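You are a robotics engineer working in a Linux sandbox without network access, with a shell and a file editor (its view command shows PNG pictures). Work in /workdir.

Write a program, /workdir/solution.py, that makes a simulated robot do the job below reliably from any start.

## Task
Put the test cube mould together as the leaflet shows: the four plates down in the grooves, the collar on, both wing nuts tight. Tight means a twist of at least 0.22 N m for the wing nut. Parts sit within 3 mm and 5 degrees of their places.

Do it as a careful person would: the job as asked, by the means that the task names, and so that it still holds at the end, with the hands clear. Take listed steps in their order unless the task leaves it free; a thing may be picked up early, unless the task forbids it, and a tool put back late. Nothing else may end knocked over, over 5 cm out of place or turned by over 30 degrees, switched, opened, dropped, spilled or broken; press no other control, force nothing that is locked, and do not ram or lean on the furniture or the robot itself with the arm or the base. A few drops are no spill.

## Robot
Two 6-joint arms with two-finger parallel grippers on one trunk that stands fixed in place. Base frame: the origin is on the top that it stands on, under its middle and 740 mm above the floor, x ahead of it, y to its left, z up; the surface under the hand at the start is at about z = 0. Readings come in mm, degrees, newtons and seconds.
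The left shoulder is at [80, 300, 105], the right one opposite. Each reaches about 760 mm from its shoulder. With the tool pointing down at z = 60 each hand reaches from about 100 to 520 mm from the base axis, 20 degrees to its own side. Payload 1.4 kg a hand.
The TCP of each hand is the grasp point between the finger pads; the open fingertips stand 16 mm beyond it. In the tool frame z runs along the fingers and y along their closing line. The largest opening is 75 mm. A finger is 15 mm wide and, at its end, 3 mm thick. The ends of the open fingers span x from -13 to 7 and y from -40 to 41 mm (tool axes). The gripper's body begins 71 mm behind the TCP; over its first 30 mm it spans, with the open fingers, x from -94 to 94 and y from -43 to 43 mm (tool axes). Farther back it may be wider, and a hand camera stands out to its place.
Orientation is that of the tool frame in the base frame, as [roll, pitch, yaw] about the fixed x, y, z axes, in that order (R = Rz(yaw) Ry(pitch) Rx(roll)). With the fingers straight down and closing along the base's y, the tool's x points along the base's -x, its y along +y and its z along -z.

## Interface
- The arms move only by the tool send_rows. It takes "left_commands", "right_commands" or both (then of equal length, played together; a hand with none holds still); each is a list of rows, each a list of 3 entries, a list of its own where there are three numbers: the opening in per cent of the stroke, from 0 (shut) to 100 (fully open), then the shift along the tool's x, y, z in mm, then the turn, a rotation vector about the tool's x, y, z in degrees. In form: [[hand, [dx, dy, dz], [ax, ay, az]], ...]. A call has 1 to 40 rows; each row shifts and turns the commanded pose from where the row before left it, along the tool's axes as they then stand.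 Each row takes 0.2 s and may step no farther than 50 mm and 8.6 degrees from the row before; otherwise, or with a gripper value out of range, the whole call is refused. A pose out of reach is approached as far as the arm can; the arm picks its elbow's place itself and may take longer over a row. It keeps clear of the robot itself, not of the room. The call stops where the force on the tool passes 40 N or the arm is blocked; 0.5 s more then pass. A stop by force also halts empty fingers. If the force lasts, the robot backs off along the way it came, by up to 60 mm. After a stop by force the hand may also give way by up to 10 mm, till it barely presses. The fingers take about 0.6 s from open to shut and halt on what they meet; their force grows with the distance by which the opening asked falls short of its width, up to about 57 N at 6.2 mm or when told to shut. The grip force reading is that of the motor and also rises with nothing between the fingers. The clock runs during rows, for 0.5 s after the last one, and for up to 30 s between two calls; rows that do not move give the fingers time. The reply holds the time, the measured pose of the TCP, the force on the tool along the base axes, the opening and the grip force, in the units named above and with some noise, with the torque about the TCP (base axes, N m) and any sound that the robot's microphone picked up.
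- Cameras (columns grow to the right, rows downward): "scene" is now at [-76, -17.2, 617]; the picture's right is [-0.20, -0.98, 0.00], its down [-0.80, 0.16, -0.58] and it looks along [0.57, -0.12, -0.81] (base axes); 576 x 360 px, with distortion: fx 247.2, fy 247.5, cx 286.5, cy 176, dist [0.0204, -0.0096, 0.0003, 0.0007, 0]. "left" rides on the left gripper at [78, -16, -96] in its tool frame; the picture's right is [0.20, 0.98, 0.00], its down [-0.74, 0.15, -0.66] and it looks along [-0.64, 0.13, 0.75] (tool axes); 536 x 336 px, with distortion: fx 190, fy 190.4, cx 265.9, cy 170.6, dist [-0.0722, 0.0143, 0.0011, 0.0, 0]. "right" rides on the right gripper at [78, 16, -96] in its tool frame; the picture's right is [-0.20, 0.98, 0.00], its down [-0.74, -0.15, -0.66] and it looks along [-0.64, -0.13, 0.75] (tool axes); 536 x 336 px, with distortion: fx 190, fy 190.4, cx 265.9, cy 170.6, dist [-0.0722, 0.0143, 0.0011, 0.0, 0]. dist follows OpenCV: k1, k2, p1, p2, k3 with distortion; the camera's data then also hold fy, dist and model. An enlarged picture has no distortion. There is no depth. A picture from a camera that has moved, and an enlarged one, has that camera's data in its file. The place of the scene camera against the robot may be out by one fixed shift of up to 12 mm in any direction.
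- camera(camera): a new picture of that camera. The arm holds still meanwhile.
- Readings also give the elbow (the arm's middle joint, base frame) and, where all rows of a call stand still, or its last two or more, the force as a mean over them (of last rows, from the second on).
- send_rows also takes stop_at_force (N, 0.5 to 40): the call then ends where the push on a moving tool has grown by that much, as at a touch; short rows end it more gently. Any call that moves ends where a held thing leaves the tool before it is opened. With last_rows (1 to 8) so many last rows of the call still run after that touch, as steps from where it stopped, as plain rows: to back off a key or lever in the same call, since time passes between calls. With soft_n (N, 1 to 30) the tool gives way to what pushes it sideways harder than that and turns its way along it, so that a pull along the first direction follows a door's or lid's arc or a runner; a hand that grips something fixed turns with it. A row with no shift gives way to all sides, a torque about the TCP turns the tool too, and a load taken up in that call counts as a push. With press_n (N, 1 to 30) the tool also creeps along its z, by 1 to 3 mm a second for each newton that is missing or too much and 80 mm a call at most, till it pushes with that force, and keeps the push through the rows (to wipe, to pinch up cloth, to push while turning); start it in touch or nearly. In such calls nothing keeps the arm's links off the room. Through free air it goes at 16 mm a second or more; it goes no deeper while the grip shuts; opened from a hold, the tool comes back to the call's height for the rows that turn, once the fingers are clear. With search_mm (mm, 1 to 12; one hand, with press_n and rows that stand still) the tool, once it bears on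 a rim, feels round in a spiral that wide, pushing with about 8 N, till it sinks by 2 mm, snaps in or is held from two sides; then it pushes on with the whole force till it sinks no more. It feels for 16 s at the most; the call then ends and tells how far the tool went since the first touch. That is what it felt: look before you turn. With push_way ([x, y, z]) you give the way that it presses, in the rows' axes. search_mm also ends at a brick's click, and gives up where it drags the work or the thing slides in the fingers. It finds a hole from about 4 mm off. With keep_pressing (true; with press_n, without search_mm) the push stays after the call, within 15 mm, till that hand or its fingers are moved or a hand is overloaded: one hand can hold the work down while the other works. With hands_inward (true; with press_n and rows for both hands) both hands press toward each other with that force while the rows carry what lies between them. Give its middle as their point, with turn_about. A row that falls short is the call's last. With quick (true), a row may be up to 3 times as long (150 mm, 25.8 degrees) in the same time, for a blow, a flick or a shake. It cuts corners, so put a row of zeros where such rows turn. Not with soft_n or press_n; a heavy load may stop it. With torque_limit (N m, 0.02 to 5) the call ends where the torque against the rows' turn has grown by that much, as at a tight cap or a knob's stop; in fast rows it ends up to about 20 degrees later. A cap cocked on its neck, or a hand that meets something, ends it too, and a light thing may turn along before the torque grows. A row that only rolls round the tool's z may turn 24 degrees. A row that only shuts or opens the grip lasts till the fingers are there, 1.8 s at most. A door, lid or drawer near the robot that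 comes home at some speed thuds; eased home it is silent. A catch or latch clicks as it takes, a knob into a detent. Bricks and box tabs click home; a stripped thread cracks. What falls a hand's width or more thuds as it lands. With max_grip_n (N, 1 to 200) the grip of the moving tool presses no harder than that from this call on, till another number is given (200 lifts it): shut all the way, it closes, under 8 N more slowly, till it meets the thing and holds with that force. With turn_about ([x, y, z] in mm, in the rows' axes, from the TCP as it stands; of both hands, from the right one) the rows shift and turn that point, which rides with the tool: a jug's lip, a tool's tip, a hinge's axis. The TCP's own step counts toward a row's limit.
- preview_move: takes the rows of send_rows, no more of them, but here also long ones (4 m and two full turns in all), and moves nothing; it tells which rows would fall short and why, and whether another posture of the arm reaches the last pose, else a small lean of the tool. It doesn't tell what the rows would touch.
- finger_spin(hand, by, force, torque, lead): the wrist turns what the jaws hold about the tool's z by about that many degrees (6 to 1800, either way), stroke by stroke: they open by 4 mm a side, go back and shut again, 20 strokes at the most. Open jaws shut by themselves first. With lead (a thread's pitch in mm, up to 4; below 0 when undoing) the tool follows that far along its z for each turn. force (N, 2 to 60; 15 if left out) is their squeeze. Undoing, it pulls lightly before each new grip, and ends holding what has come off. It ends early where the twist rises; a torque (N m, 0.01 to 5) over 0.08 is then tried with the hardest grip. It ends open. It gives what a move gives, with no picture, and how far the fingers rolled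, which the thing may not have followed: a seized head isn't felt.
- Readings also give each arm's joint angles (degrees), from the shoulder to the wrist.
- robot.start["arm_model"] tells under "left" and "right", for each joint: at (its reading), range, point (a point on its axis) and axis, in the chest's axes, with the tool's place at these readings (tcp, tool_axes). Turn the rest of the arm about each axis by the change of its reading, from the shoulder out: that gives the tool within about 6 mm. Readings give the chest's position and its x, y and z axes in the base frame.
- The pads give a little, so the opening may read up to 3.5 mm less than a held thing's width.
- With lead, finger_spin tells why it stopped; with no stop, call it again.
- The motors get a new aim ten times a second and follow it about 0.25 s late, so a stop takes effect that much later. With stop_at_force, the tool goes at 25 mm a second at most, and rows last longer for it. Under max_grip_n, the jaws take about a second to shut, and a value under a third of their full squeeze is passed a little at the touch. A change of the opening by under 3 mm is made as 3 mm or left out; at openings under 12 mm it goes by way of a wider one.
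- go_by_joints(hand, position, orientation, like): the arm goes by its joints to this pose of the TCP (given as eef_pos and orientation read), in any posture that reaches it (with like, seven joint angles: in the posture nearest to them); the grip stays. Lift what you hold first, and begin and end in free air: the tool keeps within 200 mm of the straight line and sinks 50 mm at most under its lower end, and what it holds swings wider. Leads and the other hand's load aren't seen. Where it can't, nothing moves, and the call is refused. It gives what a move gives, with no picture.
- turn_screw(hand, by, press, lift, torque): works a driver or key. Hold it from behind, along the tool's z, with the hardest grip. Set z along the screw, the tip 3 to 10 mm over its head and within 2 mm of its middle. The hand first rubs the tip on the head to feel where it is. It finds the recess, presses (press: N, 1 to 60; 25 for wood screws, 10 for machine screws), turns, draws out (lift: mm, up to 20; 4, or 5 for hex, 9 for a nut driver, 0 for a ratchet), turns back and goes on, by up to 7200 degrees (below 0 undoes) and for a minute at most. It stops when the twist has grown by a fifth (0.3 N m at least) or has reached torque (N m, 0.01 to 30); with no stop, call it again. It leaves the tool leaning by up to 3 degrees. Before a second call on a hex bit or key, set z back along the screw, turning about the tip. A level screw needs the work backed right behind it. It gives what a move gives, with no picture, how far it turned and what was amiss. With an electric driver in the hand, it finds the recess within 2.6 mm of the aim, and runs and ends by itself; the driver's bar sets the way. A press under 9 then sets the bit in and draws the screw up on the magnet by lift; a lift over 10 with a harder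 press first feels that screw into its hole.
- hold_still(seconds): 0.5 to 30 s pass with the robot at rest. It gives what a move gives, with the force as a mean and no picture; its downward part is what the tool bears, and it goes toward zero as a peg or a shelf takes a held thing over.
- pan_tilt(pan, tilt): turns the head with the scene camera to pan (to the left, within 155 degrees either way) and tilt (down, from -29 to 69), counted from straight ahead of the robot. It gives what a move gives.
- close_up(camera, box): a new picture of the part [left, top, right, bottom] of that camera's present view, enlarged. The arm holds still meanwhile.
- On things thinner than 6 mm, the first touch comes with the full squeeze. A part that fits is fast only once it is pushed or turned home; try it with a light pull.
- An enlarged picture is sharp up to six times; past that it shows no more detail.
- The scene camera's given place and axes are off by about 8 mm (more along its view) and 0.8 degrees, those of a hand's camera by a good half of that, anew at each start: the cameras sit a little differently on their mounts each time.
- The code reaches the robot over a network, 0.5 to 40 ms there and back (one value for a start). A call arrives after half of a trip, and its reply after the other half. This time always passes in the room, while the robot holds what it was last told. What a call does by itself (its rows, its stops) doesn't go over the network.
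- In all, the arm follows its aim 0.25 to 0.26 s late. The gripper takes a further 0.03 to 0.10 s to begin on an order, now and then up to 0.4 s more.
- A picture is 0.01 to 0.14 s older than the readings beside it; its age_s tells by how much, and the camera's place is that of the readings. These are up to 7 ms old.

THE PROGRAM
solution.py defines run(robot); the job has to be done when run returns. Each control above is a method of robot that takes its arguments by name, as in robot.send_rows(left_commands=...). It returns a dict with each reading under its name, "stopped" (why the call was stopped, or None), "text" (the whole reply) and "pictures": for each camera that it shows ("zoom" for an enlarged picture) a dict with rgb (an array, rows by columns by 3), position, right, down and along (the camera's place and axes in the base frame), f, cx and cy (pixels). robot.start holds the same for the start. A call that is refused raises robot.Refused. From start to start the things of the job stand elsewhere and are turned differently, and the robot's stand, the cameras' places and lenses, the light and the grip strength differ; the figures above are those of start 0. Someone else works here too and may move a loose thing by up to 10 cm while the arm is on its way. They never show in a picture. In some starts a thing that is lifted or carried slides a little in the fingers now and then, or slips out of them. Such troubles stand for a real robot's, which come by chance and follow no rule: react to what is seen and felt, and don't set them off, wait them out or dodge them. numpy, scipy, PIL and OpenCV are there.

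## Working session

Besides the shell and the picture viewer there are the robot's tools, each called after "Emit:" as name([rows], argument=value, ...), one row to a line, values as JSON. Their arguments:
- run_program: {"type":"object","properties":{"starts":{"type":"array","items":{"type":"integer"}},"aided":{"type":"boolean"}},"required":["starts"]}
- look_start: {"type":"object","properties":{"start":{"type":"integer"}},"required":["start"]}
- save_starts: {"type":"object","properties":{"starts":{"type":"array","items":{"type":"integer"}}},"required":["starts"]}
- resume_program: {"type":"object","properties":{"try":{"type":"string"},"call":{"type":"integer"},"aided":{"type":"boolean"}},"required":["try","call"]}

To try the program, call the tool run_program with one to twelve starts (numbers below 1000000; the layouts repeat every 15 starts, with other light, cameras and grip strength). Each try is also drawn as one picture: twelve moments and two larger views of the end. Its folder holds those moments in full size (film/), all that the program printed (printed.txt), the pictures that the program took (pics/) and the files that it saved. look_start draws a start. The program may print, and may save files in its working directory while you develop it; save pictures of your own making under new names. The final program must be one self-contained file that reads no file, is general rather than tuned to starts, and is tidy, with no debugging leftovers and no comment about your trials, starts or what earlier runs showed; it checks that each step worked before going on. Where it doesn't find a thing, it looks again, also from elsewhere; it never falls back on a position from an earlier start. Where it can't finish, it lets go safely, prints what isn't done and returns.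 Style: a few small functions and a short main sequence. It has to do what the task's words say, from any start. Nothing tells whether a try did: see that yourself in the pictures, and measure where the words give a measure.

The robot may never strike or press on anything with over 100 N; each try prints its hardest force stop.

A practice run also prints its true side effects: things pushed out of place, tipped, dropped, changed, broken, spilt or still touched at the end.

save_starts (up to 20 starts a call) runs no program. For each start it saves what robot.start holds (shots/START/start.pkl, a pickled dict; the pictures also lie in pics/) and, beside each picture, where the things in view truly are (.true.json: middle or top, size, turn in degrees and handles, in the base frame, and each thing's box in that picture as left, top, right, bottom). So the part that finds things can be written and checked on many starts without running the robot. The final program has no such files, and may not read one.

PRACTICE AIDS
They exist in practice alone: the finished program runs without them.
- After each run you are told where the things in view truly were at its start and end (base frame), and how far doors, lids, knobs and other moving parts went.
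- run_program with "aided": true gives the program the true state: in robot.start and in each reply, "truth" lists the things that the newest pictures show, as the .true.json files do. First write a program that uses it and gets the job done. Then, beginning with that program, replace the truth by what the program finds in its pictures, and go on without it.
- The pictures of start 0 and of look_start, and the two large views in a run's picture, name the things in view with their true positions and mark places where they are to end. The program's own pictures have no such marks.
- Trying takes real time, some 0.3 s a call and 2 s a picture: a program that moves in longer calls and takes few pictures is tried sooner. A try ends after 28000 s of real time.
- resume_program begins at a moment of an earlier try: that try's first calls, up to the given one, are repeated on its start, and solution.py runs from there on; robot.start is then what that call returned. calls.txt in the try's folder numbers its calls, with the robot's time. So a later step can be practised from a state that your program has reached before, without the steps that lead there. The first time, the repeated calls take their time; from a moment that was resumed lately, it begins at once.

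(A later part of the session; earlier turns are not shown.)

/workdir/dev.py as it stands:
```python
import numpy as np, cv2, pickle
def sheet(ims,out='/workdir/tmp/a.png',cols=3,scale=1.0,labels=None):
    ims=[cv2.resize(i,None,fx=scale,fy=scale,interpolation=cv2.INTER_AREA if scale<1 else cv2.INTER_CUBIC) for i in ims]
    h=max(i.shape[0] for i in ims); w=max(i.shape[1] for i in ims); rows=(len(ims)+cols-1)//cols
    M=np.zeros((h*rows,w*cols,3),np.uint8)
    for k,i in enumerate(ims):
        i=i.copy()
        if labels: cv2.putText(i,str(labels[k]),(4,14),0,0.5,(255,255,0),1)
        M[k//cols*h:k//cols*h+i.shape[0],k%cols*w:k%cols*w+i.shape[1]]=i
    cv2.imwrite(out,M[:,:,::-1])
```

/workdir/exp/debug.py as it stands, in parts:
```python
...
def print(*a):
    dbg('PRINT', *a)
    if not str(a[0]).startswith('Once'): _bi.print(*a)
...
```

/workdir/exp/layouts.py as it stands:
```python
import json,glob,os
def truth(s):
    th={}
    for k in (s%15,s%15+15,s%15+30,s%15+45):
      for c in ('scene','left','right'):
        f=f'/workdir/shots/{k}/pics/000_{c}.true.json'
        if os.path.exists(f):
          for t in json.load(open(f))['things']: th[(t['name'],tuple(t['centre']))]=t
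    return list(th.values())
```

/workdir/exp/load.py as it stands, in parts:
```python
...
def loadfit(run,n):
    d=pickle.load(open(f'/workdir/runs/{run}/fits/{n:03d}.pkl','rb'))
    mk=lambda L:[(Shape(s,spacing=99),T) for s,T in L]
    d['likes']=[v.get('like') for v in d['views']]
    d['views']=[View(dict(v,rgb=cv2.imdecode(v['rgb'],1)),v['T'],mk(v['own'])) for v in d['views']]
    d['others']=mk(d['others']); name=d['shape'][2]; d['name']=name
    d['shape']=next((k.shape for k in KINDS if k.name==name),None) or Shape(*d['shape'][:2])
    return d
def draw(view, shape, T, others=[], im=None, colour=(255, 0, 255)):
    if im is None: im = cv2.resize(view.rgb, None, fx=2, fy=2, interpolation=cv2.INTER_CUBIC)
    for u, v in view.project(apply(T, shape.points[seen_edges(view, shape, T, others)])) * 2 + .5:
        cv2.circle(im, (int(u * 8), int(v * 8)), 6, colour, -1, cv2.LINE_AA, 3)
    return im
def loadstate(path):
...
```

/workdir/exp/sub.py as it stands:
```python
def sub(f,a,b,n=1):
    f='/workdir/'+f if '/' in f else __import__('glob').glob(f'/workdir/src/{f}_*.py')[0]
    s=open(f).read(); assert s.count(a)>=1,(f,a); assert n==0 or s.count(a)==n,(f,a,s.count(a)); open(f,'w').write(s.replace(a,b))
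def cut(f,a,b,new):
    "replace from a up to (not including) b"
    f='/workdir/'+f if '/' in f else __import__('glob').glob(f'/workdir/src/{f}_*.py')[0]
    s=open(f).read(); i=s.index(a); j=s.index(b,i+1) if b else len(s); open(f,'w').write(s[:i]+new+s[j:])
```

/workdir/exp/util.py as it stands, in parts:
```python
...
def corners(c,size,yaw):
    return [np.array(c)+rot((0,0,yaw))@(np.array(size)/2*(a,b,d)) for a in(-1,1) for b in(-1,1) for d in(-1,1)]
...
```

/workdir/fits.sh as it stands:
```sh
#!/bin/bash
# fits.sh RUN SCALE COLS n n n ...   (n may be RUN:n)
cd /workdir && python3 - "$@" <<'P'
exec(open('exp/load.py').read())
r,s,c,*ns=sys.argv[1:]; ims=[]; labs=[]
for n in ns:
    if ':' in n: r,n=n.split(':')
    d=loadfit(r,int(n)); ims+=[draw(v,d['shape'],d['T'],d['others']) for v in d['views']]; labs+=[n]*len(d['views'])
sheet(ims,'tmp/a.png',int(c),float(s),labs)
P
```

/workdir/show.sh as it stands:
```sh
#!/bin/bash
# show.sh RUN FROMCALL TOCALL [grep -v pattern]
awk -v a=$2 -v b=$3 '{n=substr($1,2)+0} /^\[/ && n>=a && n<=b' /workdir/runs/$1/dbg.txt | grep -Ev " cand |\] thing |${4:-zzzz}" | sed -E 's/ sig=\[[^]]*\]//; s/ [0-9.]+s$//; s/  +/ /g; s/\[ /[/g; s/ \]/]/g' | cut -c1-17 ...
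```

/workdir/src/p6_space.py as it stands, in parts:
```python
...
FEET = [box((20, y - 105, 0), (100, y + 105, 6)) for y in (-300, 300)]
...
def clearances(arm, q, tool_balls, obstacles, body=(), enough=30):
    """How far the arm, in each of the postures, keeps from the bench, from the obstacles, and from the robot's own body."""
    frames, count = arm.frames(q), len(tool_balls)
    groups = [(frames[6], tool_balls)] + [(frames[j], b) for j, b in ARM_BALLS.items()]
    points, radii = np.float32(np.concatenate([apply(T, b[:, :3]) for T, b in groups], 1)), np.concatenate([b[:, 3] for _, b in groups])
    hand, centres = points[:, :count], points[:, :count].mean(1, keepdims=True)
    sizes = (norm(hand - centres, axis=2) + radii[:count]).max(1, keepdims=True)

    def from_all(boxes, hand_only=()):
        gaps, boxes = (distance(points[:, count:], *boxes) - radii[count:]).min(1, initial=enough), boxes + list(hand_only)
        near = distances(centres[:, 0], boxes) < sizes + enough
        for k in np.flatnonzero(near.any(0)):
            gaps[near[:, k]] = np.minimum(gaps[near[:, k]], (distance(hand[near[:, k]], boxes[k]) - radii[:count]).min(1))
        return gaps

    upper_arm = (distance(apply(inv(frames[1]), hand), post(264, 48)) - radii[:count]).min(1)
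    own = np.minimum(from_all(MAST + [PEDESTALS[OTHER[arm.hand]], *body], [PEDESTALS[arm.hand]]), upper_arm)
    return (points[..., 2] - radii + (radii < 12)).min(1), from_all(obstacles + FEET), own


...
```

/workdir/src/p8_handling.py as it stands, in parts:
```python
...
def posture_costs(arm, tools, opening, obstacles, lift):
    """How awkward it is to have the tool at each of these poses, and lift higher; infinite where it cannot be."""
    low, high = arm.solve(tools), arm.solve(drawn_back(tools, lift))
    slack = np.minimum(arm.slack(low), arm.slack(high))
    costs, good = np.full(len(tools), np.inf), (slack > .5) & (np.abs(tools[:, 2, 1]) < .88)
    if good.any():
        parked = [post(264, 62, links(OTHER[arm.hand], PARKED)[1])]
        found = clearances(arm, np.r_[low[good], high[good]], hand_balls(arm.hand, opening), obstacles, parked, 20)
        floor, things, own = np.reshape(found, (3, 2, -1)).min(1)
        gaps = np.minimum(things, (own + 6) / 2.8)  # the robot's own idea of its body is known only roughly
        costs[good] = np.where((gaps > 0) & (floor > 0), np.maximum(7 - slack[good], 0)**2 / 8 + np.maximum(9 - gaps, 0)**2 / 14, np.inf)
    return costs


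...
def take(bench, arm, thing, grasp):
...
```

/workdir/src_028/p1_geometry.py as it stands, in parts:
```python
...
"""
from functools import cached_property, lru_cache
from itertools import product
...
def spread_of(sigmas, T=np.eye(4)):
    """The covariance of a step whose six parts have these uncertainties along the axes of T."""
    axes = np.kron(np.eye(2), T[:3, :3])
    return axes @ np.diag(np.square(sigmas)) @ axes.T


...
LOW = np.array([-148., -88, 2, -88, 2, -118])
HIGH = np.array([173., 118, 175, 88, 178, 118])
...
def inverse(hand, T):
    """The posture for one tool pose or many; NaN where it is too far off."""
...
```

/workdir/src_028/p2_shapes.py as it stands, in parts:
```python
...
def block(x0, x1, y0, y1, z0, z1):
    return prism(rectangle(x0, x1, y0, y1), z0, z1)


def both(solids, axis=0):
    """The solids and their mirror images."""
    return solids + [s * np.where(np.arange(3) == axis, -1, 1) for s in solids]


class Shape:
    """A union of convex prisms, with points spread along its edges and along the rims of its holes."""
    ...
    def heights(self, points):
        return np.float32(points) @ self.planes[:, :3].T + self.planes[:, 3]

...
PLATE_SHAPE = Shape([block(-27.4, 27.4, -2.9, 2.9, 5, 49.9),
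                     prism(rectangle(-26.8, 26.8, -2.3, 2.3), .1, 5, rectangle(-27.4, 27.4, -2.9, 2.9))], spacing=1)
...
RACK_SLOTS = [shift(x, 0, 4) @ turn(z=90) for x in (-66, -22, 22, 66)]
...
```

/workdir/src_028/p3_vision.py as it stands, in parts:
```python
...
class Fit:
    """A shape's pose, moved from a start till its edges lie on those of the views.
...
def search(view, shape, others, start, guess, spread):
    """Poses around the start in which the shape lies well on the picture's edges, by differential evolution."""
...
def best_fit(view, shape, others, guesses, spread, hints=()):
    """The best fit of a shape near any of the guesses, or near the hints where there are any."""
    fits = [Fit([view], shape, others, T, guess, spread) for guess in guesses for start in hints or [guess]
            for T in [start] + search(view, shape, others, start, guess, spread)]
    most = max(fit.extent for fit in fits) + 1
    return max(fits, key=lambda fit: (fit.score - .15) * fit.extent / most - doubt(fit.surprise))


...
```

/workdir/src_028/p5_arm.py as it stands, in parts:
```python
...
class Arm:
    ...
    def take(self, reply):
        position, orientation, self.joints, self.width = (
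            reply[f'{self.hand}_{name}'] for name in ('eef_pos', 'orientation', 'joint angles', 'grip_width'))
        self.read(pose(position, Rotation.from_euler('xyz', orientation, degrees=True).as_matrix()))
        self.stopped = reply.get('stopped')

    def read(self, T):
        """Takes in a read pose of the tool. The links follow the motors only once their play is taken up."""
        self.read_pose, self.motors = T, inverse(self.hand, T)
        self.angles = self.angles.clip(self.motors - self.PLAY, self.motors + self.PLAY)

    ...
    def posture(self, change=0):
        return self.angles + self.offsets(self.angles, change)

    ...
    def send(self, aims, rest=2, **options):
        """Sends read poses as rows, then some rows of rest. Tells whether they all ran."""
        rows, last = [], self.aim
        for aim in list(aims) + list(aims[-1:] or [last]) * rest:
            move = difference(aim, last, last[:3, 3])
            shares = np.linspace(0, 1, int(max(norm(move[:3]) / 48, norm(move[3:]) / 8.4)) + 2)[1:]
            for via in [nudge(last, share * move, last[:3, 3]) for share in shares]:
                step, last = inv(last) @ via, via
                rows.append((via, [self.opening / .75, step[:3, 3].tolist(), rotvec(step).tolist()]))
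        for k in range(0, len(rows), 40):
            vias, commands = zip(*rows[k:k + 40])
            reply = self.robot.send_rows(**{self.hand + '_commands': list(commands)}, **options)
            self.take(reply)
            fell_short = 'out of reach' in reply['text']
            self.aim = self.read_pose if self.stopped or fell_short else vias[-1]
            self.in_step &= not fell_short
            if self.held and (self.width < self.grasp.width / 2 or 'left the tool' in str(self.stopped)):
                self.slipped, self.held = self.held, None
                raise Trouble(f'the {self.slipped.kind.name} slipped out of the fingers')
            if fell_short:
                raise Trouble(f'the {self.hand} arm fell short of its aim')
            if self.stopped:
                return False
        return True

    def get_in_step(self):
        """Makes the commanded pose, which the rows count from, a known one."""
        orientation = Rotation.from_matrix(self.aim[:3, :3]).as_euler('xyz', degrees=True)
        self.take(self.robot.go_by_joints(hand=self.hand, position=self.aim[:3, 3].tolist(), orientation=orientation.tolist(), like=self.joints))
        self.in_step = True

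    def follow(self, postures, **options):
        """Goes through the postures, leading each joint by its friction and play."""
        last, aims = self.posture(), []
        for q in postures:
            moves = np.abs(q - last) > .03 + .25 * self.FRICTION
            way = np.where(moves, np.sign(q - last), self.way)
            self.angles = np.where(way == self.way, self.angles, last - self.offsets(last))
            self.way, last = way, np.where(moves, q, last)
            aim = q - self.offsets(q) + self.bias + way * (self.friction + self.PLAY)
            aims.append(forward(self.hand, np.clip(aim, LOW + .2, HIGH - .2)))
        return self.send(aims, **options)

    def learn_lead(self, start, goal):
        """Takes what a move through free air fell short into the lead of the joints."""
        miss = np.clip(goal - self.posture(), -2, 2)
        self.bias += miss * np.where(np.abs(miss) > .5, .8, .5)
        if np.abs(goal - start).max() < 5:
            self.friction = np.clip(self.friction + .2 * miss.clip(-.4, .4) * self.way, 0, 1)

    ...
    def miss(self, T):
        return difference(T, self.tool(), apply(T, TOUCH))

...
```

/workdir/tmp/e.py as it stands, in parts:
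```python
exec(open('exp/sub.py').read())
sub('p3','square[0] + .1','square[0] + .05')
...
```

```bash
cd /workdir && python3 - <<'E'
exec(open('exp/sub.py').read())
sub('p6','''    return (points[..., 2] - radii + (radii < 12)).min(1), from_all(obstacles + FEET), own
''','''    heights = points[..., 2] - radii
    return heights[:, radii < 12].min(1), np.minimum(from_all(obstacles + FEET), heights[:, radii >= 12].min(1)), own
''')
sub('p6','''    """How far the arm, in each of the postures, keeps from the bench, from the obstacles, and from the robot's own body."""''',
 '''    """For each posture: how far the fingers keep from the bench, the arm from that and the obstacles, and the arm from the robot's body."""''')
sub('p8','(gaps > 0) & (floor > 0)','(gaps > 0) & (floor > -1)')
# arm
sub('p5','''        position, orientation, self.joints, self.width = (
            reply[f'{self.hand}_{name}'] for name in ('eef_pos', 'orientation', 'joint angles', 'grip_width'))''','''        position, orientation, self.joints, self.width, self.force = (
            reply[f'{self.hand}_{name}'] for name in ('eef_pos', 'orientation', 'joint angles', 'grip_width', 'ft_force'))''')
sub('p5','''            if fell_short:
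                raise''','''            if fell_short and len(aims):
                raise''')
cut('p5','        orientation = Rotation.from_matrix(self.aim','    def follow','''        position, orientation = self.aim[:3, 3].tolist(), Rotation.from_matrix(self.aim[:3, :3]).as_euler('xyz', degrees=True).tolist()
        with suppress(self.robot.Refused):  # as it is near the robot's body; it is tried again before the next swing
            self.take(self.robot.go_by_joints(hand=self.hand, position=position, orientation=orientation, like=self.joints))
            self.in_step = True

''')
sub('p1','from functools','from contextlib import suppress\nfrom functools')
sub('p5','''        miss = np.clip(goal - self.posture(), -2, 2)
        self.bias += miss * np.where(np.abs(miss) > .5, .8, .5)
''','''        miss, aim = np.clip(goal - self.posture(), -2, 2), inverse(self.hand, self.aim)
        miss[np.where(miss > 0, HIGH - aim, aim - LOW) < .3] = 0
        self.bias = np.clip(self.bias + miss * np.where(np.abs(miss) > .5, .8, .5), -4, 4)
''')
E
python3 - <<'E'
import re,glob,numpy as np
exec(open('/workdir/exp/load.py').read())
for f in sorted(glob.glob('runs/028_start*/states/*'))[::9]:
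    b=loadstate(f[5:]); print(f[9:],[a.bias.round(1) for a in b.arms])
E
grep -B3 -A12 "miss \[.*[0-9][0-9]\.[0-9] " runs/028_start37/dbg.txt | grep -E "swing|line|settle" | cut -c1-190 | sed -E 's/  +/ /g' | head -30
```

```text
start30/states/0050_side2.pkl [array([ 0.3, -0.2, -0.1, -0.1,  0.2,  0.3]), array([ 0. , -0.2, -0.1, -0.1,  0. , -0.5])]
start30/states/0149_plate4.pkl [array([ 0. , -0.2,  0.5, -0.2, -0. ,  0.1]), array([-0. ,  0. ,  0. , -0.3,  0.1,  0. ])]
start30/states/0265_plate1.pkl [array([ 0. , -0.2,  0.5, -0.2, -0. ,  0.1]), array([ 0. , -0.2,  0.7, -0.5, -0.2, -0.1])]
start30/states/0376_nut2.pkl [array([-0.1,  0.1, -0.1, -0.1,  0.3, -0.2]), array([ 0.3, -0.2,  0.9, -0.6, -0.5,  0.3])]
start30/states/0486_nut2.pkl [array([-0.3, -0.3,  0.9, -0.8,  0.3, -0.2]), array([ 0.3, -0.2,  0.9, -0.6, -0.5,  0.3])]
start30/states/0587_nut1.pkl [array([ 0. , -0.3,  0.6, -0. ,  0.4,  0.2]), array([ 0.1,  0.2, -0. ,  0. , -0.1,  0.1])]
start31/states/0050_side2.pkl [array([ 0.2,  0. , -0.1,  0.1,  0.1,  0.1]), array([-0.1,  0.1, -0. , -0. , -0.4, -0.5])]
start31/states/0135_plate3.pkl [array([-0. ,  0.4, -0. , -0.3,  0.1, -0.1]), array([-0.1,  0.1, -0. , -0. , -0.4, -0.5])]
start31/states/0264_plate1.pkl [array([ 0.1, -0.1, -0.4,  0.4, -0.3, -0.1]), array([-0. ,  0.1, -0.3, -0.8, -0.4, -0.6])]
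start31/states/0366_nut2.pkl [array([ 0.2, -0.6,  0.5, -0.7,  0.4,  0.6]), array([ 0.1, -0. , -0.1,  0.1, -0.2,  0.1])]
start31/states/0492_nut2.pkl [array([-0.2,  0.1, -1.9,  1.7,  0.2,  0.3]), array([ 0.1, -0. , -0.1,  0.1, -0.2,  0.1])]
start31/states/0608_nut1.pkl [array([-0.1,  0.1, -0.1,  0.1, -0.1, -0.2]), array([ 0.1, -0. , -0.1,  0.1, -0.2,  0.1])]
start31/states/0709_nut1.pkl [array([-0.7, -0.1,  0.5, -0.3, -1. , -0.7]), array([ 0.1, -0. , -0.1,  0.1, -0.2,  0.1])]
start31/states/0814_tighten0.pkl [array([-1.2, -0.6,  1.2, -0.5, -0.7, -1. ]), array([ 0.1, -0. , -0.1,  0.1, -0.2,  0.1])]
start32/states/0102_side1.pkl [array([-0.1, -0.4, -0.1,  1.1, -0.3,  0.2]), array([-0.1, -0.4, -0.1,  0.3, -0.1,  0. ])]
start32/states/0190_plate2.pkl [array([-0.2, -0.3,  0.1,  0.2, -0.3,  0.2]), array([-0. , -0.3, -0.2, -0.2,  0. , -0.3])]
start32/states/0283_nut2.pkl [array([ 0.1, -0.3,  0.3, -1.2,  0. ,  0.3]), array([ 0. , -0.3, -0.3, -0.4, -0.1, -0.4])]
start32/states/0392_nut2.pkl [array([ 0.3,  0. ,  0.2, -0.3, -0.1,  0.5]), array([ 0. , -0.3, -0.3, -0.4, -0.1, -0.4])]
start32/states/0507_nut1.pkl [array([ 0.4, -0.1,  0.2, -0.3,  0.1,  0.5]), array([ 0. , -0.1,  0.1,  0.1,  0.4, -0.2])]
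start32/states/0617_nut1.pkl [array([ 0.4, -0.1,  0.2, -0.3,  0.1,  0.5]), array([-0.1, -0.2, -0.2,  0. ,  0.5, -0.5])]
start33/states/0047_side2.pkl [array([ 0.1, -0. ,  0.2, -0.1,  0.1,  0. ]), array([ 0.1, -0.1,  0.1, -0.2, -0.1,  0. ])]
start33/states/0141_plate3.pkl [array([-0.1,  0.2, -0.7,  0.3,  0.1,  0.2]), array([ 0.1,  0.6, -0.3,  0.1, -0.1,  0.2])]
start33/states/0309_collar1.pkl [array([-0.4,  0.6, -0.7, -0.1, -0. ,  0.1]), array([ 0.3,  0.6, -0.3,  0.1,  0. ,  0.3])]
start33/states/0415_nut2.pkl [array([-0.1, -0.4,  0. ,  0.4,  0.4,  2.2]), array([ 0.3,  0.6, -0.3,  0.1,  0. ,  0.3])]
start33/states/0527_nut2.pkl [array([-0.2, -0.3,  0.3, -0.1, -0.3,  0.6]), array([ 0.3,  0.6, -0.3,  0.1,  0. ,  0.3])]
start33/states/0625_nut1.pkl [array([-0.4, -0.4,  1.1, -1.6, -0.5,  0.5]), array([ 0.3,  0.6, -0.3,  0.1,  0. ,  0.3])]
start33/states/0745_nut1.pkl [array([-0.5,  0. ,  0.1,  0.5, -0.3, -0.2]), array([-0.6,  0.3, -0.7,  0.7,  0.1, -0.6])]
start33/states/0846_tighten0.pkl [array([-0. ,  0.1, -0.1,  0.2, -0. ,  0. ]), array([ 1.3,  0.6, -0.9, -0.5,  0.9,  0.7])]
start34/states/0093_side1.pkl [array([ 0. , -0. , -0.2, -0. ,  0.1,  0.1]), array([-0.3, -0.2, -0. ,  0.6, -1. , -0.5])]
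start34/states/0255_plate2R.pkl [array([ 0. ,  0.5, -0.8,  0.6, -0.3,  0.5]), array([ 0.1, -0. , -0. , -0.1,  0. , -0.1])]
start34/states/0783_plate2.pkl [array([ 0.1, -0.5, -0.5,  0.4,  0.4,  0.4]), array([ 0.2,  0.2, -0.2,  0.1, -0.1, -0. ])]
start36/states/0097_side1.pkl [array([-0.2, -0. ,  0.2,  0.2, -0.5, -0.4]), array([-0.1, -0.1, -0.6,  0.1, -1.5,  0.2])]
start36/states/0183_plate2.pkl [array([-0.2, -0. ,  0.2,  0.2, -0.5, -0.4]), array([ 0. , -0.1, -0.3, -0.6,  0.5, -0.1])]
start36/states/0294_collar1.pkl [array([-0.3, -0. ,  0.2,  0.3, -0.3, -0. ]), array([-0.1, -0.4,  0.3, -0.1, -0.1,  0.4])]
start36/states/0370_nut2.pkl [array([-0.3, -0. ,  0.2,  0.3, -0.3, -0. ]), array([ 0.1, -0.1, -0.1,  0.1,  0.6,  0.6])]
start36/states/0495_nut2.pkl [array([ 0.1,  0.1, -0.5,  0.3,  0.5,  0.2]), array([-0. , -0.3,  0.8, -0.8, -0.1,  0.3])]
start36/states/0621_nut1.pkl [array([ 0.1,  0.1, -0.5,  0.3,  0.5,  0.2]), array([ 0.2, -0.4,  1.5, -1. , -0.1,  0.2])]
start36/states/0723_nut1.pkl [array([ 0.1,  0.1, -0.5,  0.3,  0.5,  0.2]), array([ 0.1, -0.2,  1.4, -1. , -0.1,  0.3])]
start37/states/0041_side2.pkl [array([ 0.1, -0.4,  0.3, -0.2, -0.3, -0.2]), array([-0.1, -0. ,  0.2, -0.4,  0.1, -0.2])]
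start37/states/0168_plate3.pkl [array([ 0. ,  0.3, -0.6,  0.1, -0.1,  0. ]), array([ 0.3, -0.6,  0.6, -0.2,  0. , -0.1])]
start37/states/0267_plate1.pkl [array([ 0. ,  0.3, -0.6,  0.1, -0.1,  0. ]), array([ 0.6, -0.4,  0.3, -0.2,  0.7,  0.5])]
start37/states/0373_nut2.pkl [array([ 0. ,  0.4, -0.8,  0.9,  0.1, -0.1]), array([ 0.7, -0.5,  1. , -0.6,  0.7,  0.3])]
start37/states/0492_nut2.pkl [array([ 0. ,  0.4, -0.8,  0.9,  0.1, -0.1]), array([ 0.5, -0.3,  0.7, -0.7,  0.3,  0.2])]
start37/states/0617_nut1.pkl [array([-0.1, -0.4,  0.4, -0.2, -0.2, -0.2]), array([ 0.5, -0.5,  0.7, -0.4,  0.2, -0.2])]
start37/states/0727_nut1.pkl [array([-0.1, -0.4,  0.4, -0.2, -0.2, -0.2]), array([ 0.6, -0.5, -0. ,  0.1,  0.4, -0. ])]
start37/states/0841_nut1.pkl [array([-0.1, -0.4,  0.4, -0.2, -0.2, -0.2]), array([ 0.6, -0.4,  0.3, -0.1,  0.6, -0.1])]
start37/states/0942_tighten0.pkl [array([-0.1, -0.4,  0.4, -0.2, -0.2, -0.2]), array([ 0.5, -0.5,  1. , -0.3,  0.6,  0.2])]
start39/states/0047_side2.pkl [array([ 0.4, -0.2,  0. ,  0.1, -0. ,  0.3]), array([-0.1, -0.6,  1. , -0.1, -0.3, -0.1])]
start39/states/0137_plate4.pkl [array([-0. , -0.1,  0.1, -0.1, -0.3,  0.1]), array([ 0.2, -0.3, -0.4,  0.1, -0.1,  0.1])]
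start39/states/0247_plate3.pkl [array([ 0.1, -0. , -0.9, -0.6, -0. , -0.1]), array([-0.2,  0. ,  0.1,  0.1,  0. , -0.1])]
start39/states/0369_nut2.pkl [array([ 0. , -0.1,  0.2, -0.4, -0.6,  0.4]), array([ 0.1, -0.4, -0. ,  0.6,  0.1,  0.2])]
start40/states/0131_plate4.pkl [array([-0. ,  0.2, -0.1,  0.1,  0.1,  0.1]), array([ 0. , -0. ,  0.1, -0.1,  0.6,  0.4])]
start40/states/0213_plate1.pkl [array([ 0.1,  0.5, -0.6, -0. , -0.1,  0.1]), array([-0. ,  0.1,  0. , -0.3, -0. ,  0.1])]
start40/states/0321_nut2.pkl [array([-0.1,  0.4, -0.7,  0.7,  0.3, -0.4]), array([-0.1, -0.1,  0.2, -0.1, -0.1,  0. ])]
start40/states/0423_nut2.pkl [array([-0.1,  0.2,  0. ,  0.2,  0.1, -0.4]), array([-0.1, -0.1,  0.2, -0.1, -0.1,  0. ])]
start40/states/0536_nut1.pkl [array([-1.3,  0.4, -0.4,  0.3,  0.1, -1.8]), array([-0.1, -0.1,  0.2, -0.1, -0.1,  0. ])]
start40/states/0643_nut1.pkl [array([-1.3,  0.7, -0.6,  0.3,  0.3, -1.9]), array([-0.1, -0.1,  0.2, -0.1, -0.1,  0. ])]
start40/states/0748_nut1.pkl [array([-1.7,  0.8, -0.6,  0.4,  0.2, -2.3]), array([-0.1, -0.1,  0.2, -0.1, -0.1,  0. ])]
start40/states/0845_nut1.pkl [array([-2.9,  1. , -0.7,  0.1, -0. , -3.9]), array([-0.1, -0.1,  0.2, -0.1, -0.1,  0. ])]
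start42/states/0061_side2.pkl [array([ 0.1, -0. ,  0.1, -0.2, -0.1,  0.1]), array([ 0.1,  0. ,  0. , -0. ,  0.1, -0. ])]
start42/states/0148_plate3.pkl [array([ 0.1,  0.1,  0. , -0. , -0.1, -0.1]), array([ 0.3, -0.2,  0.1,  0.1,  0. ,  0.6])]
start42/states/0241_collar1.pkl [array([-0. , -0.3,  0.4, -0.8, -0.1, -0. ]), array([ 0.9,  0.3, -0.7, -0. ,  0.5,  0.7])]
start42/states/0347_nut2.pkl [array([ 0.2, -0. , -0.5,  0.2, -0.4,  0. ]), array([-0.2,  1.2, -1.8, -0.3, -0.4, -0.5])]
start42/states/0451_nut2.pkl [array([ 0.2, -0. , -0.5,  0.2, -0.4,  0. ]), array([ 0.5,  1.1, -1.6, -0.2, -0.4,  0.2])]
start42/states/0579_nut1.pkl [array([ 0.2, -0. , -0.5,  0.2, -0.4,  0. ]), array([ 1. ,  0.7, -1.4,  0.3, -0.8,  0.7])]
start42/states/0686_tighten0.pkl [array([ 0.2, -0. , -0.5,  0.2, -0.4,  0. ]), array([ 1.1,  0.9, -2.1,  0.8, -0.9,  0.7])]
start44/states/0077_side2.pkl [array([ 0.2, -0.3, -0.3, -0.2,  1.2, -0.1]), array([ 0.1,  0.2, -0.1, -0.4,  0.1,  0.1])]
start44/states/0165_plate3.pkl [array([ 0.5,  0.4, -0.8,  0.2, -0. ,  0.6]), array([ 0.1, -0.4,  0.7, -0.7,  0.1,  0.2])]
start44/states/0254_nut2.pkl [array([ 0.5,  0.4, -0.8,  0.2, -0. ,  0.6]), array([-0.2, -0.8,  1.1, -0.3, -0.2, -0.1])]
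start44/states/0372_nut2.pkl [array([ 0.2,  0.4, -0.6, -0.1,  0.2, -0. ]), array([ 0.1, -0.6,  1.1, -0.6,  0.2,  0.1])]
[35 t65] swing right n=1 to [ 79.8 23.8 85.9 70.3 90. -11.7] miss [-0.4 -0. 0.1 0.2 -0.3 -0.2]
[37 t67] line right {'stop_at_force': 25} miss [-0.1 -0.1 0.6 -0. -0. -0. ] F=[0.2 2.2 1.2] w=31.0 
[37 t67] settle right (128.0,27.3,70.1|-180.0,-0.0,-88.6) miss [-0.1 -0.1 0.6 -0. -0. -0. ]
[38 t69] line right {'stop_at_force': 22} miss [ 0.1 0.3 0.9 0.2 -0.1 -0.1] F=[-0.1 -1.8 2.3] w=31.0 
[38 t69] settle right (128.0,27.3,41.1|-180.0,-0.0,-88.6) miss [ 0.1 0.3 0.9 0.2 -0.1 -0.1]
[43 t86] swing right n=3 to [ 37.6 18.2 88.7 67.4 90.3 -114.3] miss [-0.2 0.4 0.1 1. -1.1 -0.2]
[45 t92] swing right n=3 to [ 43.3 20.8 90.2 69.2 89.7 -108.5] miss [ 0. 0.3 -0.1 -0.6 -0.2 0.7]
[66 t162] swing left n=1 to [ 30.7 -9. 121.9 66.6 77. -87.7] miss [ 0.1 -0.6 0.4 -0.2 -0.2 -0.1]
[68 t164] line left {'stop_at_force': 25} miss [ 0.8 -0.7 -0.4 0.1 0.2 0.1] F=[-0.7 -0.4 1.7] w=31.0 
[68 t164] settle left (259.0,188.2,70.2|-180.0,13.0,61.4) miss [ 0.8 -0.7 -0.4 0.1 0.2 0.1]
[69 t166] line left {'stop_at_force': 22} miss [-1.1 0.5 -0.9 0.2 0.3 0.6] F=[2.6 0.5 1.1] w=31.0 
[70 t167] line left miss [ 0. 0. -1. 0. -0.1 0.2] F=[ 0.3 -0.6 -2.1] w=31.0 
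[70 t167] settle left (259.0,188.2,41.2|-180.0,13.0,61.4) miss [ 0. 0. -1. 0. -0.1 0.2]
[75 t182] swing left n=2 to [46.4 25.3 77.2 65.5 93.8 17.7] miss [ 0.6 -0.1 0.9 -0.2 0.3 0.4]
[77 t188] swing left n=3 to [43.7 43.1 54.7 70.1 93.2 15.1] miss [-0.1 0.2 0.2 -0. 0. -0.4]
[99 t258] swing right n=1 to [ 23.9 -23.2 130.8 60.6 95.5 24.5] miss [ 0.4 -0.2 0.1 0.2 0.2 -0. ]
[101 t259] line right {'stop_at_force': 25} miss [ 0.3 -0.5 -1.8 -0.3 0.3 0.1] F=[0.1 0.4 1.9] w=23.8 
[102 t260] line right miss [ 0.8 -0.2 -0.5 -0.1 -0. -0. ] F=[ 0.9 0.8 -1.5] w=23.8 
[102 t260] settle right (220.4,-225.5,76.3|-180.0,13.0,178.8) miss [ 0.8 -0.2 -0.5 -0.1 -0. -0. ]
[103 t262] line right {'stop_at_force': 22} miss [ 0.2 0.5 1.2 -0. 0.1 -0.2] F=[ 0.2 -1.5 0.7] w=23.8 
[104 t264] line right miss [ 0.7 0.7 2.5 0.1 -0.3 -0.2] F=[0.6 1. 1.6] w=23.8 
[105 t265] line right miss [-0.5 -0.5 0.6 -0.1 0. 0.2] F=[-1. 0.3 2. ] w=23.8 
[105 t265] settle right (220.4,-225.5,53.3|-180.0,13.0,178.8) miss [-0.5 -0.5 0.6 -0.1 0. 0.2]
[109 t281] swing right n=1 to [ 38.2 9.4 88.6 69. 84.7 -23.3] miss [ 0.1 -0.3 0.5 0. -0.5 0.1]
[111 t284] swing right n=1 to [ 42.4 23.9 75.5 67.3 85.7 -19.2] miss [-0. -0.2 0.6 -0.3 -0.2 0.1]
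[161 t437] swing right n=1 to [ 7.8 -13.7 125.2 68.5 90. 9.2] miss [-0.1 0. -0.4 -0.2 0. 0.2]
[163 t439] line right {'stop_at_force': 25} miss [ 0.6 -0.2 -0.1 -0. -0.2 -0.1] F=[-0.1 -0.2 1.3] w=24.5 
[163 t439] settle right (220.9,-270.5,76.3|-180.0,-0.0,178.5) miss [ 0.6 -0.2 -0.1 -0. -0.2 -0.1]
[164 t441] line right {'stop_at_force': 22} miss [ 1.1 -0.1 -0.3 -0. -0.2 -0.1] F=[ 0.1 -1.1 1.6] w=24.5 
[165 t442] line right miss [-0.5 -0.4 -0.7 -0.1 0.3 -0.2] F=[2.6 0.5 0.3] w=24.5 
```

```bash
cd /workdir && python3 - <<'E'
exec(open('exp/sub.py').read())
sub('p5','''        self.bias = np.clip(self.bias + miss * np.where(np.abs(miss) > .5, .8, .5), -4, 4)
''','''        self.bias += miss * np.where(np.abs(miss) > .5, .8, .5)
        self.in_step &= np.abs(self.bias).max() < 3
''')
cut('p5','        position, orientation = self.aim[:3, 3]','    def follow','''        T = self.read_pose
        position, orientation = T[:3, 3].tolist(), Rotation.from_matrix(T[:3, :3]).as_euler('xyz', degrees=True).tolist()
        with suppress(self.robot.Refused):  # as it is close to the robot's body; it is tried again before the next swing
            self.take(self.robot.go_by_joints(hand=self.hand, position=position, orientation=orientation, like=self.joints))
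            self.aim, self.bias, self.in_step = T, np.zeros(6), True

''')
E
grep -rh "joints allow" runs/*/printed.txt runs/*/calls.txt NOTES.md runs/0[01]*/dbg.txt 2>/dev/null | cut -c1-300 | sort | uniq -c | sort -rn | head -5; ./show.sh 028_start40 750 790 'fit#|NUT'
```

```text
      1 left joints allow a turn about the tool's z of: [20.0, -10.0]
      1 left joints allow a turn about the tool's z of: [120.0, -120.0]
      1 dict_keys(['stopped', 'text', 'time', 'left_eef_pos', 'left_orientation', 'left_ft_force', 'left_mean force', 'left_ft_torque', 'left_grip_width', 'left_gripper_force', 'left_joint angles', 'left_elbow', 'right_eef_pos', 'right_orientation', 'right_ft_force', 'right_mean force', 'right_ft_torque', '
      1 [9 t23]    text: send_rows right joints allow a turn about the tool's z of: [10.0, -240.0]
      1 [7 t22]    text: send_rows right joints allow a turn about the tool's z of: [10.0, -240.0]
[750 t1781] swing left n=2 to [-5.9 -37.1 129.1 89.1 89.7 93.3] miss [1.1 -0.2 -0. 0.6 0.2 1.5]
[753 t1782] line left miss [0.5 0.3 -0.2 -0. -0.2 -0.1] F=[-0.6 -0.7 0.9] w=33.8 
[753 t1782] settle left (170.0,266.4,125.4|178.9,-0.2,-81.3) miss [0.5 0.3 -0.2 -0. -0.2 -0.1]
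[754 t1784] line left {'stop_at_force': 22} miss [0.2 0. -0.3 0. -0.2 -0.2] F=[0.6 0.4 1.5] w=33.8 
[754 t1784] settle left (169.6,266.3,103.4|178.9,-0.2,-81.3) miss [0.2 0. -0.3 0. -0.2 -0.2]
[755 t1786] grip left 0 -> 14.8 force 57.5
[756 t1789] SCREW left (169.5,264.7,82.4|-1.1,-0.2,-81.3) want 90.0 step 7.5 -> 89.2 False twist [0.01, 0.06, -0.05] -> [0.37, 0.07, 0.05] dz -0.6 w 14.8 F=[-2.4 -0.6 0.1
[757 t1790] grip left 34 -> 33.8 force 0.0
[759 t1794] grip left 57 -> 56.7 force 0.1
[760 t1804] swing left n=3 to [33.2 -28.2 123.4 85.4 89.1 -47.3] miss [-0.7 1.1 -0.4 -0.6 0.1 -0.8]
[763 t1806] line left miss [1.9 -0.2 1. -0.1 -0.3 -0.2] F=[1.9 -0.2 0.9] w=56.7 
[764 t1807] line left miss [0. -0.2 0.6 -0.1 -0.3 -0.2] F=[2.8 -0.1 1.8] w=56.7 
[764 t1807] settle left (170.7,263.6,133.1|-178.9,0.2,100.0) miss [0. -0.2 0.6 -0.1 -0.3 -0.2]
[765 t1809] line left {'stop_at_force': 22} miss [0.2 -1. 0.1 0. -0. 0.] F=[0.1 1.5 0.2] w=56.7 
[766 t1810] line left miss [0.7 -0.7 -0.5 -0. -0.2 -0.1] F=[0.1 -1.9 1.4] w=56.7 
[767 t1811] line left miss [0.9 -0.1 0.7 -0.1 -0.1 -0.1] F=[-0.9 -0.5 -2.6] w=56.7 
[767 t1811] settle left (170.3,263.5,111.1|-178.9,0.2,100.0) miss [0.9 -0.1 0.7 -0.1 -0.1 -0.1]
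[768 t1813] grip left 0 -> 37.7 force 57.0
[769 t1815] SCREW left (169.5,264.8,82.1|0.2,-1.1,-170.0) want 45.0 step 7.5 -> 43.5 False twist [0.03, -0.11, 0.03] -> [-0.44, -0.48, 0.08] dz -0.4 w 37.7 F=[-0.6 1.7 2.
[770 t1816] grip left 57 -> 56.7 force 0.0
[772 t1820] grip left 57 -> 56.7 force 0.0
[774 t1834] swing left n=2 to [-1.7 -29.4 124.3 86.2 89.6 54.9] miss [0. -1.1 0.8 0.3 -0.2 0.3]
[777 t1836] line left miss [-1. -0.4 0.2 -0.1 0.5 0.1] F=[-1.7 0.5 -2.3] w=56.7 
[777 t1836] settle left (171.1,266.1,132.9|179.4,-0.9,-123.3) miss [-1. -0.4 0.2 -0.1 0.5 0.1]
[778 t1838] line left {'stop_at_force': 22} miss [-0.2 -0.5 0.1 -0.1 -0. 0.] F=[1. -1.2 2.6] w=56.7 
[778 t1838] settle left (170.9,266.2,110.9|179.4,-0.9,-123.3) miss [-0.2 -0.5 0.1 -0.1 -0. 0.]
[779 t1839] grip left 0 -> 37.7 force 56.9
[780 t1842] SCREW left (169.5,264.8,82.0|0.9,-0.6,146.7) want 52.5 step 7.5 -> 52.0 False twist [0.06, 0.16, -0.02] -> [0.29, -0.02, 0.05] dz -0.4 w 37.7 F=[-4.4 -0.7 -0.
[781 t1843] grip left 57 -> 56.7 force 0.1
[783 t1847] grip left 34 -> 33.8 force 0.1
[784 t1852] swing left n=1 to [-25.4 -33.7 131.5 88. 77.9 68.9] miss [-0.5 -1. 0.4 0.4 -0.3 -0.2]
[787 t1854] line left miss [0.6 -0.7 0.1 -0.5 -0.1 0.4] F=[0.3 0. 0.9] w=33.8 
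[788 t1855] line left miss [-0. -0.3 -0.7 -0. 0.1 0.] F=[-1.1 2. -0.9] w=33.8 
[788 t1855] settle left (170.0,269.1,124.1|178.9,-13.3,-85.5) miss [-0. -0.3 -0.7 -0. 0.1 0.]
[789 t1857] line left {'stop_at_force': 22} miss [-0.3 -0.1 0.4 0.1 -0.1 -0.1] F=[0.6 1.6 1.5] w=33.8 
[789 t1857] settle left (169.6,269.0,102.1|178.9,-13.3,-85.5) miss [-0.3 -0.1 0.4 0.1 -0.1 -0.1]
[790 t1858] grip left 0 -> 14.8 force 57.2
```

```bash
cd /workdir && grep -E "VERDICT|fit#(8[0-9]|9[0-9]) " runs/028_start34/dbg.txt | cut -c1-150 | sed -E 's/ d=.*//' ; ./fits.sh 028_start34 0.6 3 $(grep -E "VERDICT" runs/028_start34/dbg.txt | head -2 | sed -E 's/.*VERDICT#([0-9]+).*/\1/'); cat exp/h2.py
```

```text
[93 t212] VERDICT#41 at [187.7  21.6  12. ] merit 0.69 score 0.75 (185.7,18.5,9.0|0.0,0.0,-85.0) mid [185.7  18.5  34.1] 16.1s
[163 t434] fit#80 plate sc=0.81 su=3 (234.8,-361.5,4.9|0.9,-0.2,-180.0)
[165 t436] fit#81 plate sc=0.80 su=4 (234.2,-359.3,4.4|0.7,-0.3,-179.9)
[183 t468] VERDICT#82 at [ 258.6 -361.2   12. ] merit 0.17 score 0.35 (255.4,-357.5,63.9|-169.3,-16.8,176.8) mid [ 248.1 -361.7   40.3] 5.8s
[188 t491] fit#83 mould sc=0.68 su=5 (212.8,14.1,2.4|-0.4,-0.6,-85.2)
[199 t519] VERDICT#84 at [ 276.5 -381.2   12. ] merit 0.14 score 0.39 (255.3,-365.1,61.4|176.4,-5.6,179.6) mid [ 252.9 -363.5   36.5] 16.5s
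[212 t551] VERDICT#85 at [ 219.3 -376.7   12. ] merit 0.17 score 0.47 (252.8,-360.1,60.6|180.0,0.0,1.6) mid [ 252.8 -360.1   35.6] 9.9s
[216 t572] fit#86 mould sc=0.73 su=10 (214.7,14.4,-2.3|-1.0,-0.1,-85.3)
[221 t587] fit#87 mould sc=0.72 su=3 (214.5,19.2,2.1|-0.6,-0.2,-85.2)
[233 t617] VERDICT#88 at [ 259.3 -398.7   12. ] merit 0.23 score 0.42 (254.6,-362.1,64.8|177.0,-2.4,-179.6) mid [ 253.6 -360.8   39.8] 13.9s
[245 t648] VERDICT#89 at [ 257.  -349.4   12. ] merit 0.34 score 0.52 (231.9,-377.3,30.0|-91.7,57.3,-91.0) mid [ 256.9 -377.1   29.5] 9.6s
[248 t676] fit#90 plate sc=0.42 su=2 (232.9,-376.9,28.4|-88.1,58.5,-86.5)
[250 t679] fit#91 plate sc=0.36 su=3 (233.3,-377.0,29.7|-88.4,58.5,-86.5)
[267 t710] VERDICT#92 at [ 257.2 -371.9   12. ] merit 0.21 score 0.50 (254.1,-360.0,9.3|-1.1,0.6,0.5) mid [ 254.4 -359.5   34.3] 6.1s
[277 t734] fit#93 mould sc=0.71 su=20 (215.3,14.0,-2.1|-0.0,-0.2,-85.5)
[278 t734] VERDICT#94 at [ 239.8 -325.    12. ] merit 0.15 score 0.34 (253.9,-357.5,14.6|0.0,-0.0,177.5) mid [ 254.  -357.5   39.6] 6.0s
[287 t758] fit#95 mould sc=0.71 su=18 (217.3,11.3,-4.2|0.0,-0.6,-85.5)
[291 t767] VERDICT#96 at [ 268.3 -346.    12. ] merit 0.33 score 0.44 (275.3,-361.0,41.3|-123.4,85.1,56.2) mid [ 250.4 -360.8   40.1] 7.1s
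[294 t799] fit#97 plate sc=0.90 su=9 (273.6,-359.7,41.4|164.7,85.4,-14.9)
[296 t802] fit#98 plate sc=0.76 su=12 (272.2,-358.5,39.1|163.4,85.9,-16.0)
[303 t812] fit#99 plate sc=0.61 su=15 (272.6,-355.4,72.3|145.3,85.5,-34.4)
exec(open('exp/load.py').read())
name=sys.argv[1]; N=int(sys.argv[2])
state,name,mid,data=pickle.load(open(f'tmp/hunt_{name}.pkl','rb')); b=loadstate(state); kind=next(k for k in KINDS if k.name==name)
b.things=[t for t in b.things if not (t.kind is kind and (kind is SIDE or t.middle[1]>-130))]
left=1 if kind is SIDE else 2
M=b.mould.T; sides=[s for s in FITTINGS[0].seats if b.mould.shape.contains(apply(s,[(0,0,25)]))[0]]
others=[(t.shape,t.T) for t in b.things]
same=[(t.shape,t.T) for t in b.things if t.kind.colour in (kind.colour,'paper')]+([(POSTS,M)]+[(SIDE.shape,M@s) for s in sides] if kind is SIDE else [])
W=[]
for d in data:
    v=View(d['pic'],d['T'],[(Shape(s,spacing=99),T) for s,T in d['own']]); tone=wood_tone(v); b.wood[0]=tone if tone is not None else b.wood.get(0,(5,.5,.1))
    like=2*colours(v,b.wood[0])[kind.colour]-1; base=v.cover([(Shape(BASE.shape.solids[:1],spacing=99),M)],2); cov=v.cover(same,3); bare=base&~cov&~v.blind
    if kind.colour=='metal' and bare.any(): like=np.where(base,np.minimum(like,np.clip((v.tone[...,0]-np.percentile(v.tone[...,0][bare],35)-.3)*4,-.3,1)),like)
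    like=np.float32(np.where(cov,np.minimum(like,0),like))
    t0=time.time(); W.append(Testimony(v,like,cov,others))
if 'show' in sys.argv: sheet([np.uint8(np.dstack([(w.likeness+1)*127,(w.depths.clip(100,400)-100)*.8,(w.edges.max(0)+.3)*255])) for w in W[:9]],'tmp/a.png',3,1,[d['n'] for d in data[:9]])
OFF=np.array([0,0,0.])
rng=np.random.default_rng(1)
for trial in range(N):
    while True:
        k=rng.choice(len(W),3,replace=False); w=np.array([data[i]['way'] for i in k])
        if (cdist(w,w)+np.eye(3)).min()>.25: break
    t0=time.time(); m,fit=Inquest([W[i] for i in k],kind.shape,others,np.array([mid+rng.normal(size=3)*(10,10,0)+OFF])).verdict()
    print([data[i]['n'] for i in k],f'{time.time()-t0:.1f}s',f'{m:.2f} {fit.score:.2f}',fmt(inv(M)@fit.T))
    for A in []: print('    ',apply(inv(M),apply(A,kind.shape.middle))-apply(inv(M),mid),fmt(inv(M)@A))
```

View /workdir/tmp/a.png

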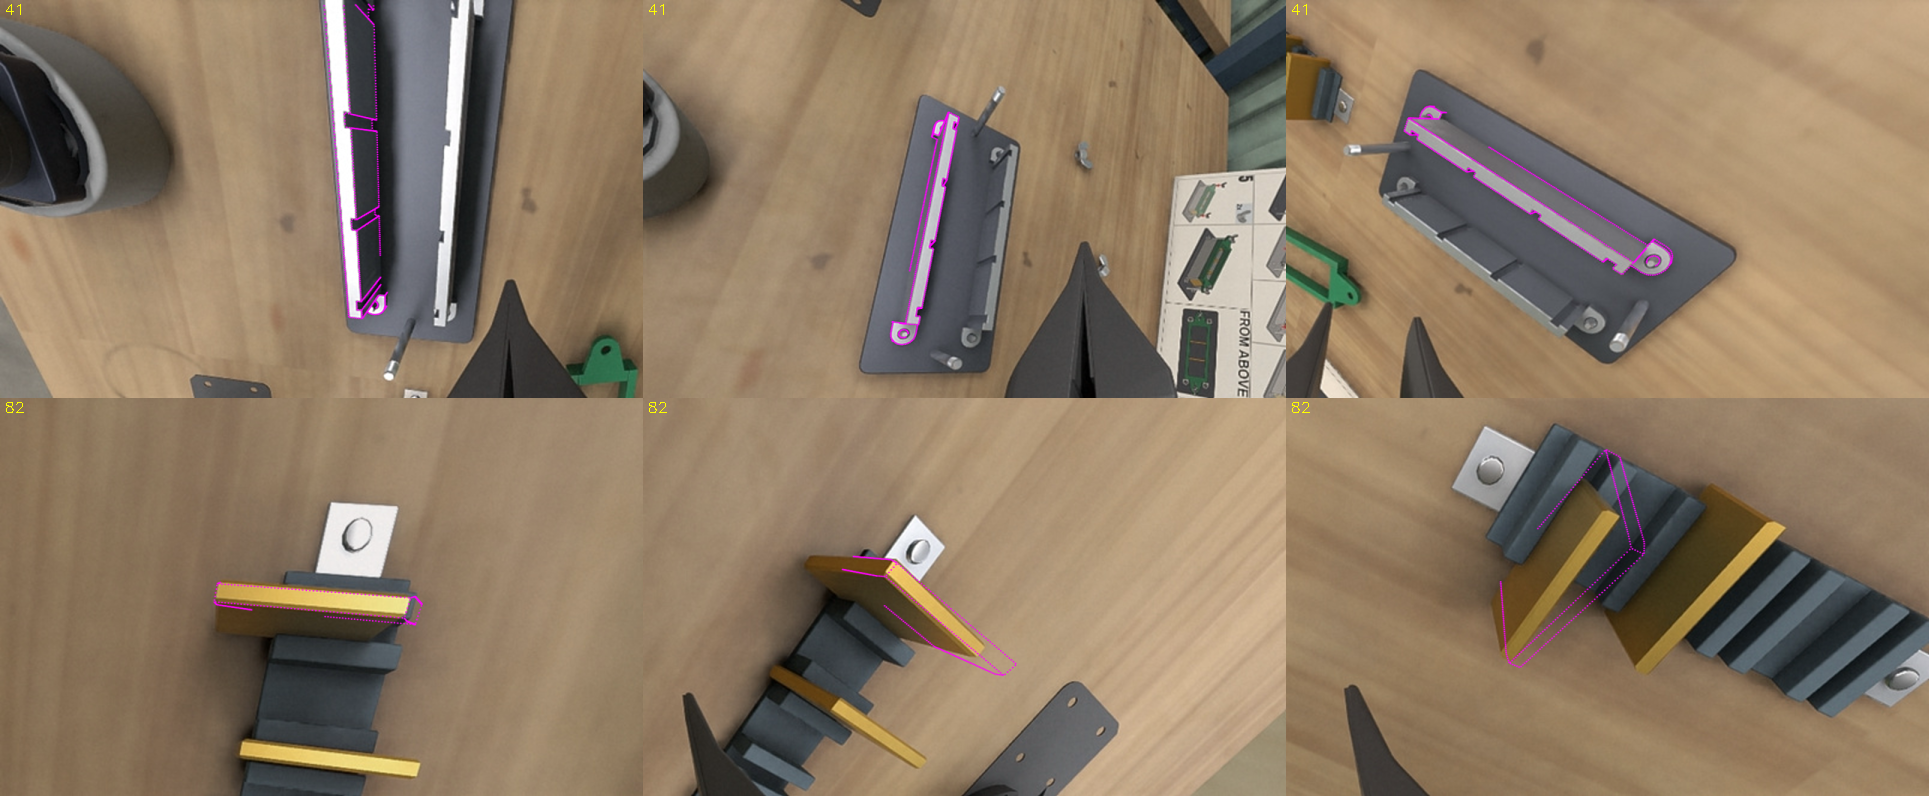

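```bash
cd /workdir && cat > exp/rk.py <<'E'
exec(open('exp/load.py').read())
import re
def rack(w=22,gap=3.6,t=7,h=15,b=4,L=80,tw=10,tl=104,th=3):
    ribs=[block(x+s*gap if s>0 else x-gap-t, x+gap+t if s>0 else x-gap,-w,w,b,h) for x in (-66,-22,22,66) for s in (-1,1)]
    return Shape([block(-L,L,-w,w,0,b)]+ribs+both([block(L,tl,-tw,tw,0,th)]))
data=[]
for s in (30,31,32,34,36,37,40,42):
    L=[l for l in open(f'runs/028_start{s}/dbg.txt') if re.search(r'fit#\d+ rack sc=0\.[6-9]',l)]
    if L:
        n=int(re.search(r'fit#(\d+)',L[-1])[1]); d=loadfit(f'028_start{s}',n); data.append((d['views'][0],d['T'],[(PLATE_SHAPE,d['T']@k) for k in RACK_SLOTS]))
for n in (82,84,88,92):
    d=loadfit('028_start34',n); T=[T for s,T in d['others'] if len(s.solids)==2 and np.ptp(s.corners[:,0])>200][0]
    for v in d['views']: data.append((v,T,[(PLATE_SHAPE,d['T'])]+[o for o in d['others'] if np.ptp(o[0].corners[:,0])<60]))
P=dict(w=22,gap=3.6,t=7,h=15,b=4,L=80,tw=10,tl=104,th=3)
S=rack(**P); fits=[best_fit(v,S,o,[T],spread_of((5,5,4,.5,.5,1.5))) for v,T,o in data]; print([round(f.score,2) for f in fits])
Ts=[f.T for f in fits]
def score(P):
    S=rack(**P); F=[Fit([v],S,o,T,T,spread_of((2,2,2,.3,.3,.5))) for (v,_,o),T in zip(data,Ts)]; return np.mean([f.score for f in F]),[f.T for f in F]
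best,_=score(P)
for step in (2,1,.5):
    for k in P:
        for s in (step,-step):
            while True:
                Q=dict(P); Q[k]+=s; c,T=score(Q)
                if c>best+.0005: P,best,Ts=Q,c,T
                else: break
    print(best,P,flush=True)
S=rack(**P); sheet([draw(v,S,T,o) for (v,_,o),T in list(zip(data,Ts))[4:13]],'tmp/a.png',3,.6,list(range(9)))
E
timeout 570 python3 - < exp/rk.py
```

```text
[np.float64(0.6), np.float64(0.54), np.float64(0.65), np.float64(0.63), np.float64(0.66), np.float64(0.66), np.float64(0.59), np.float64(0.52), np.float64(0.55), np.float64(0.48), np.float64(0.52), np.float64(0.51), np.float64(0.47), np.float64(0.43), np.float64(0.55), np.float64(0.44), np.float64(0.38), np.float64(0.5), np.float64(0.56), np.float64(0.47)]
0.6520324786271197 {'w': 22, 'gap': 3.6, 't': 7, 'h': 17, 'b': 4, 'L': 84, 'tw': 12, 'tl': 106, 'th': 1}
0.6965472663838367 {'w': 22, 'gap': 4.6, 't': 7, 'h': 18, 'b': 4, 'L': 85, 'tw': 11, 'tl': 107, 'th': 1}
0.7164072167875164 {'w': 22, 'gap': 4.6, 't': 7, 'h': 17.5, 'b': 3.5, 'L': 85, 'tw': 11.5, 'tl': 106.5, 'th': 1}
```

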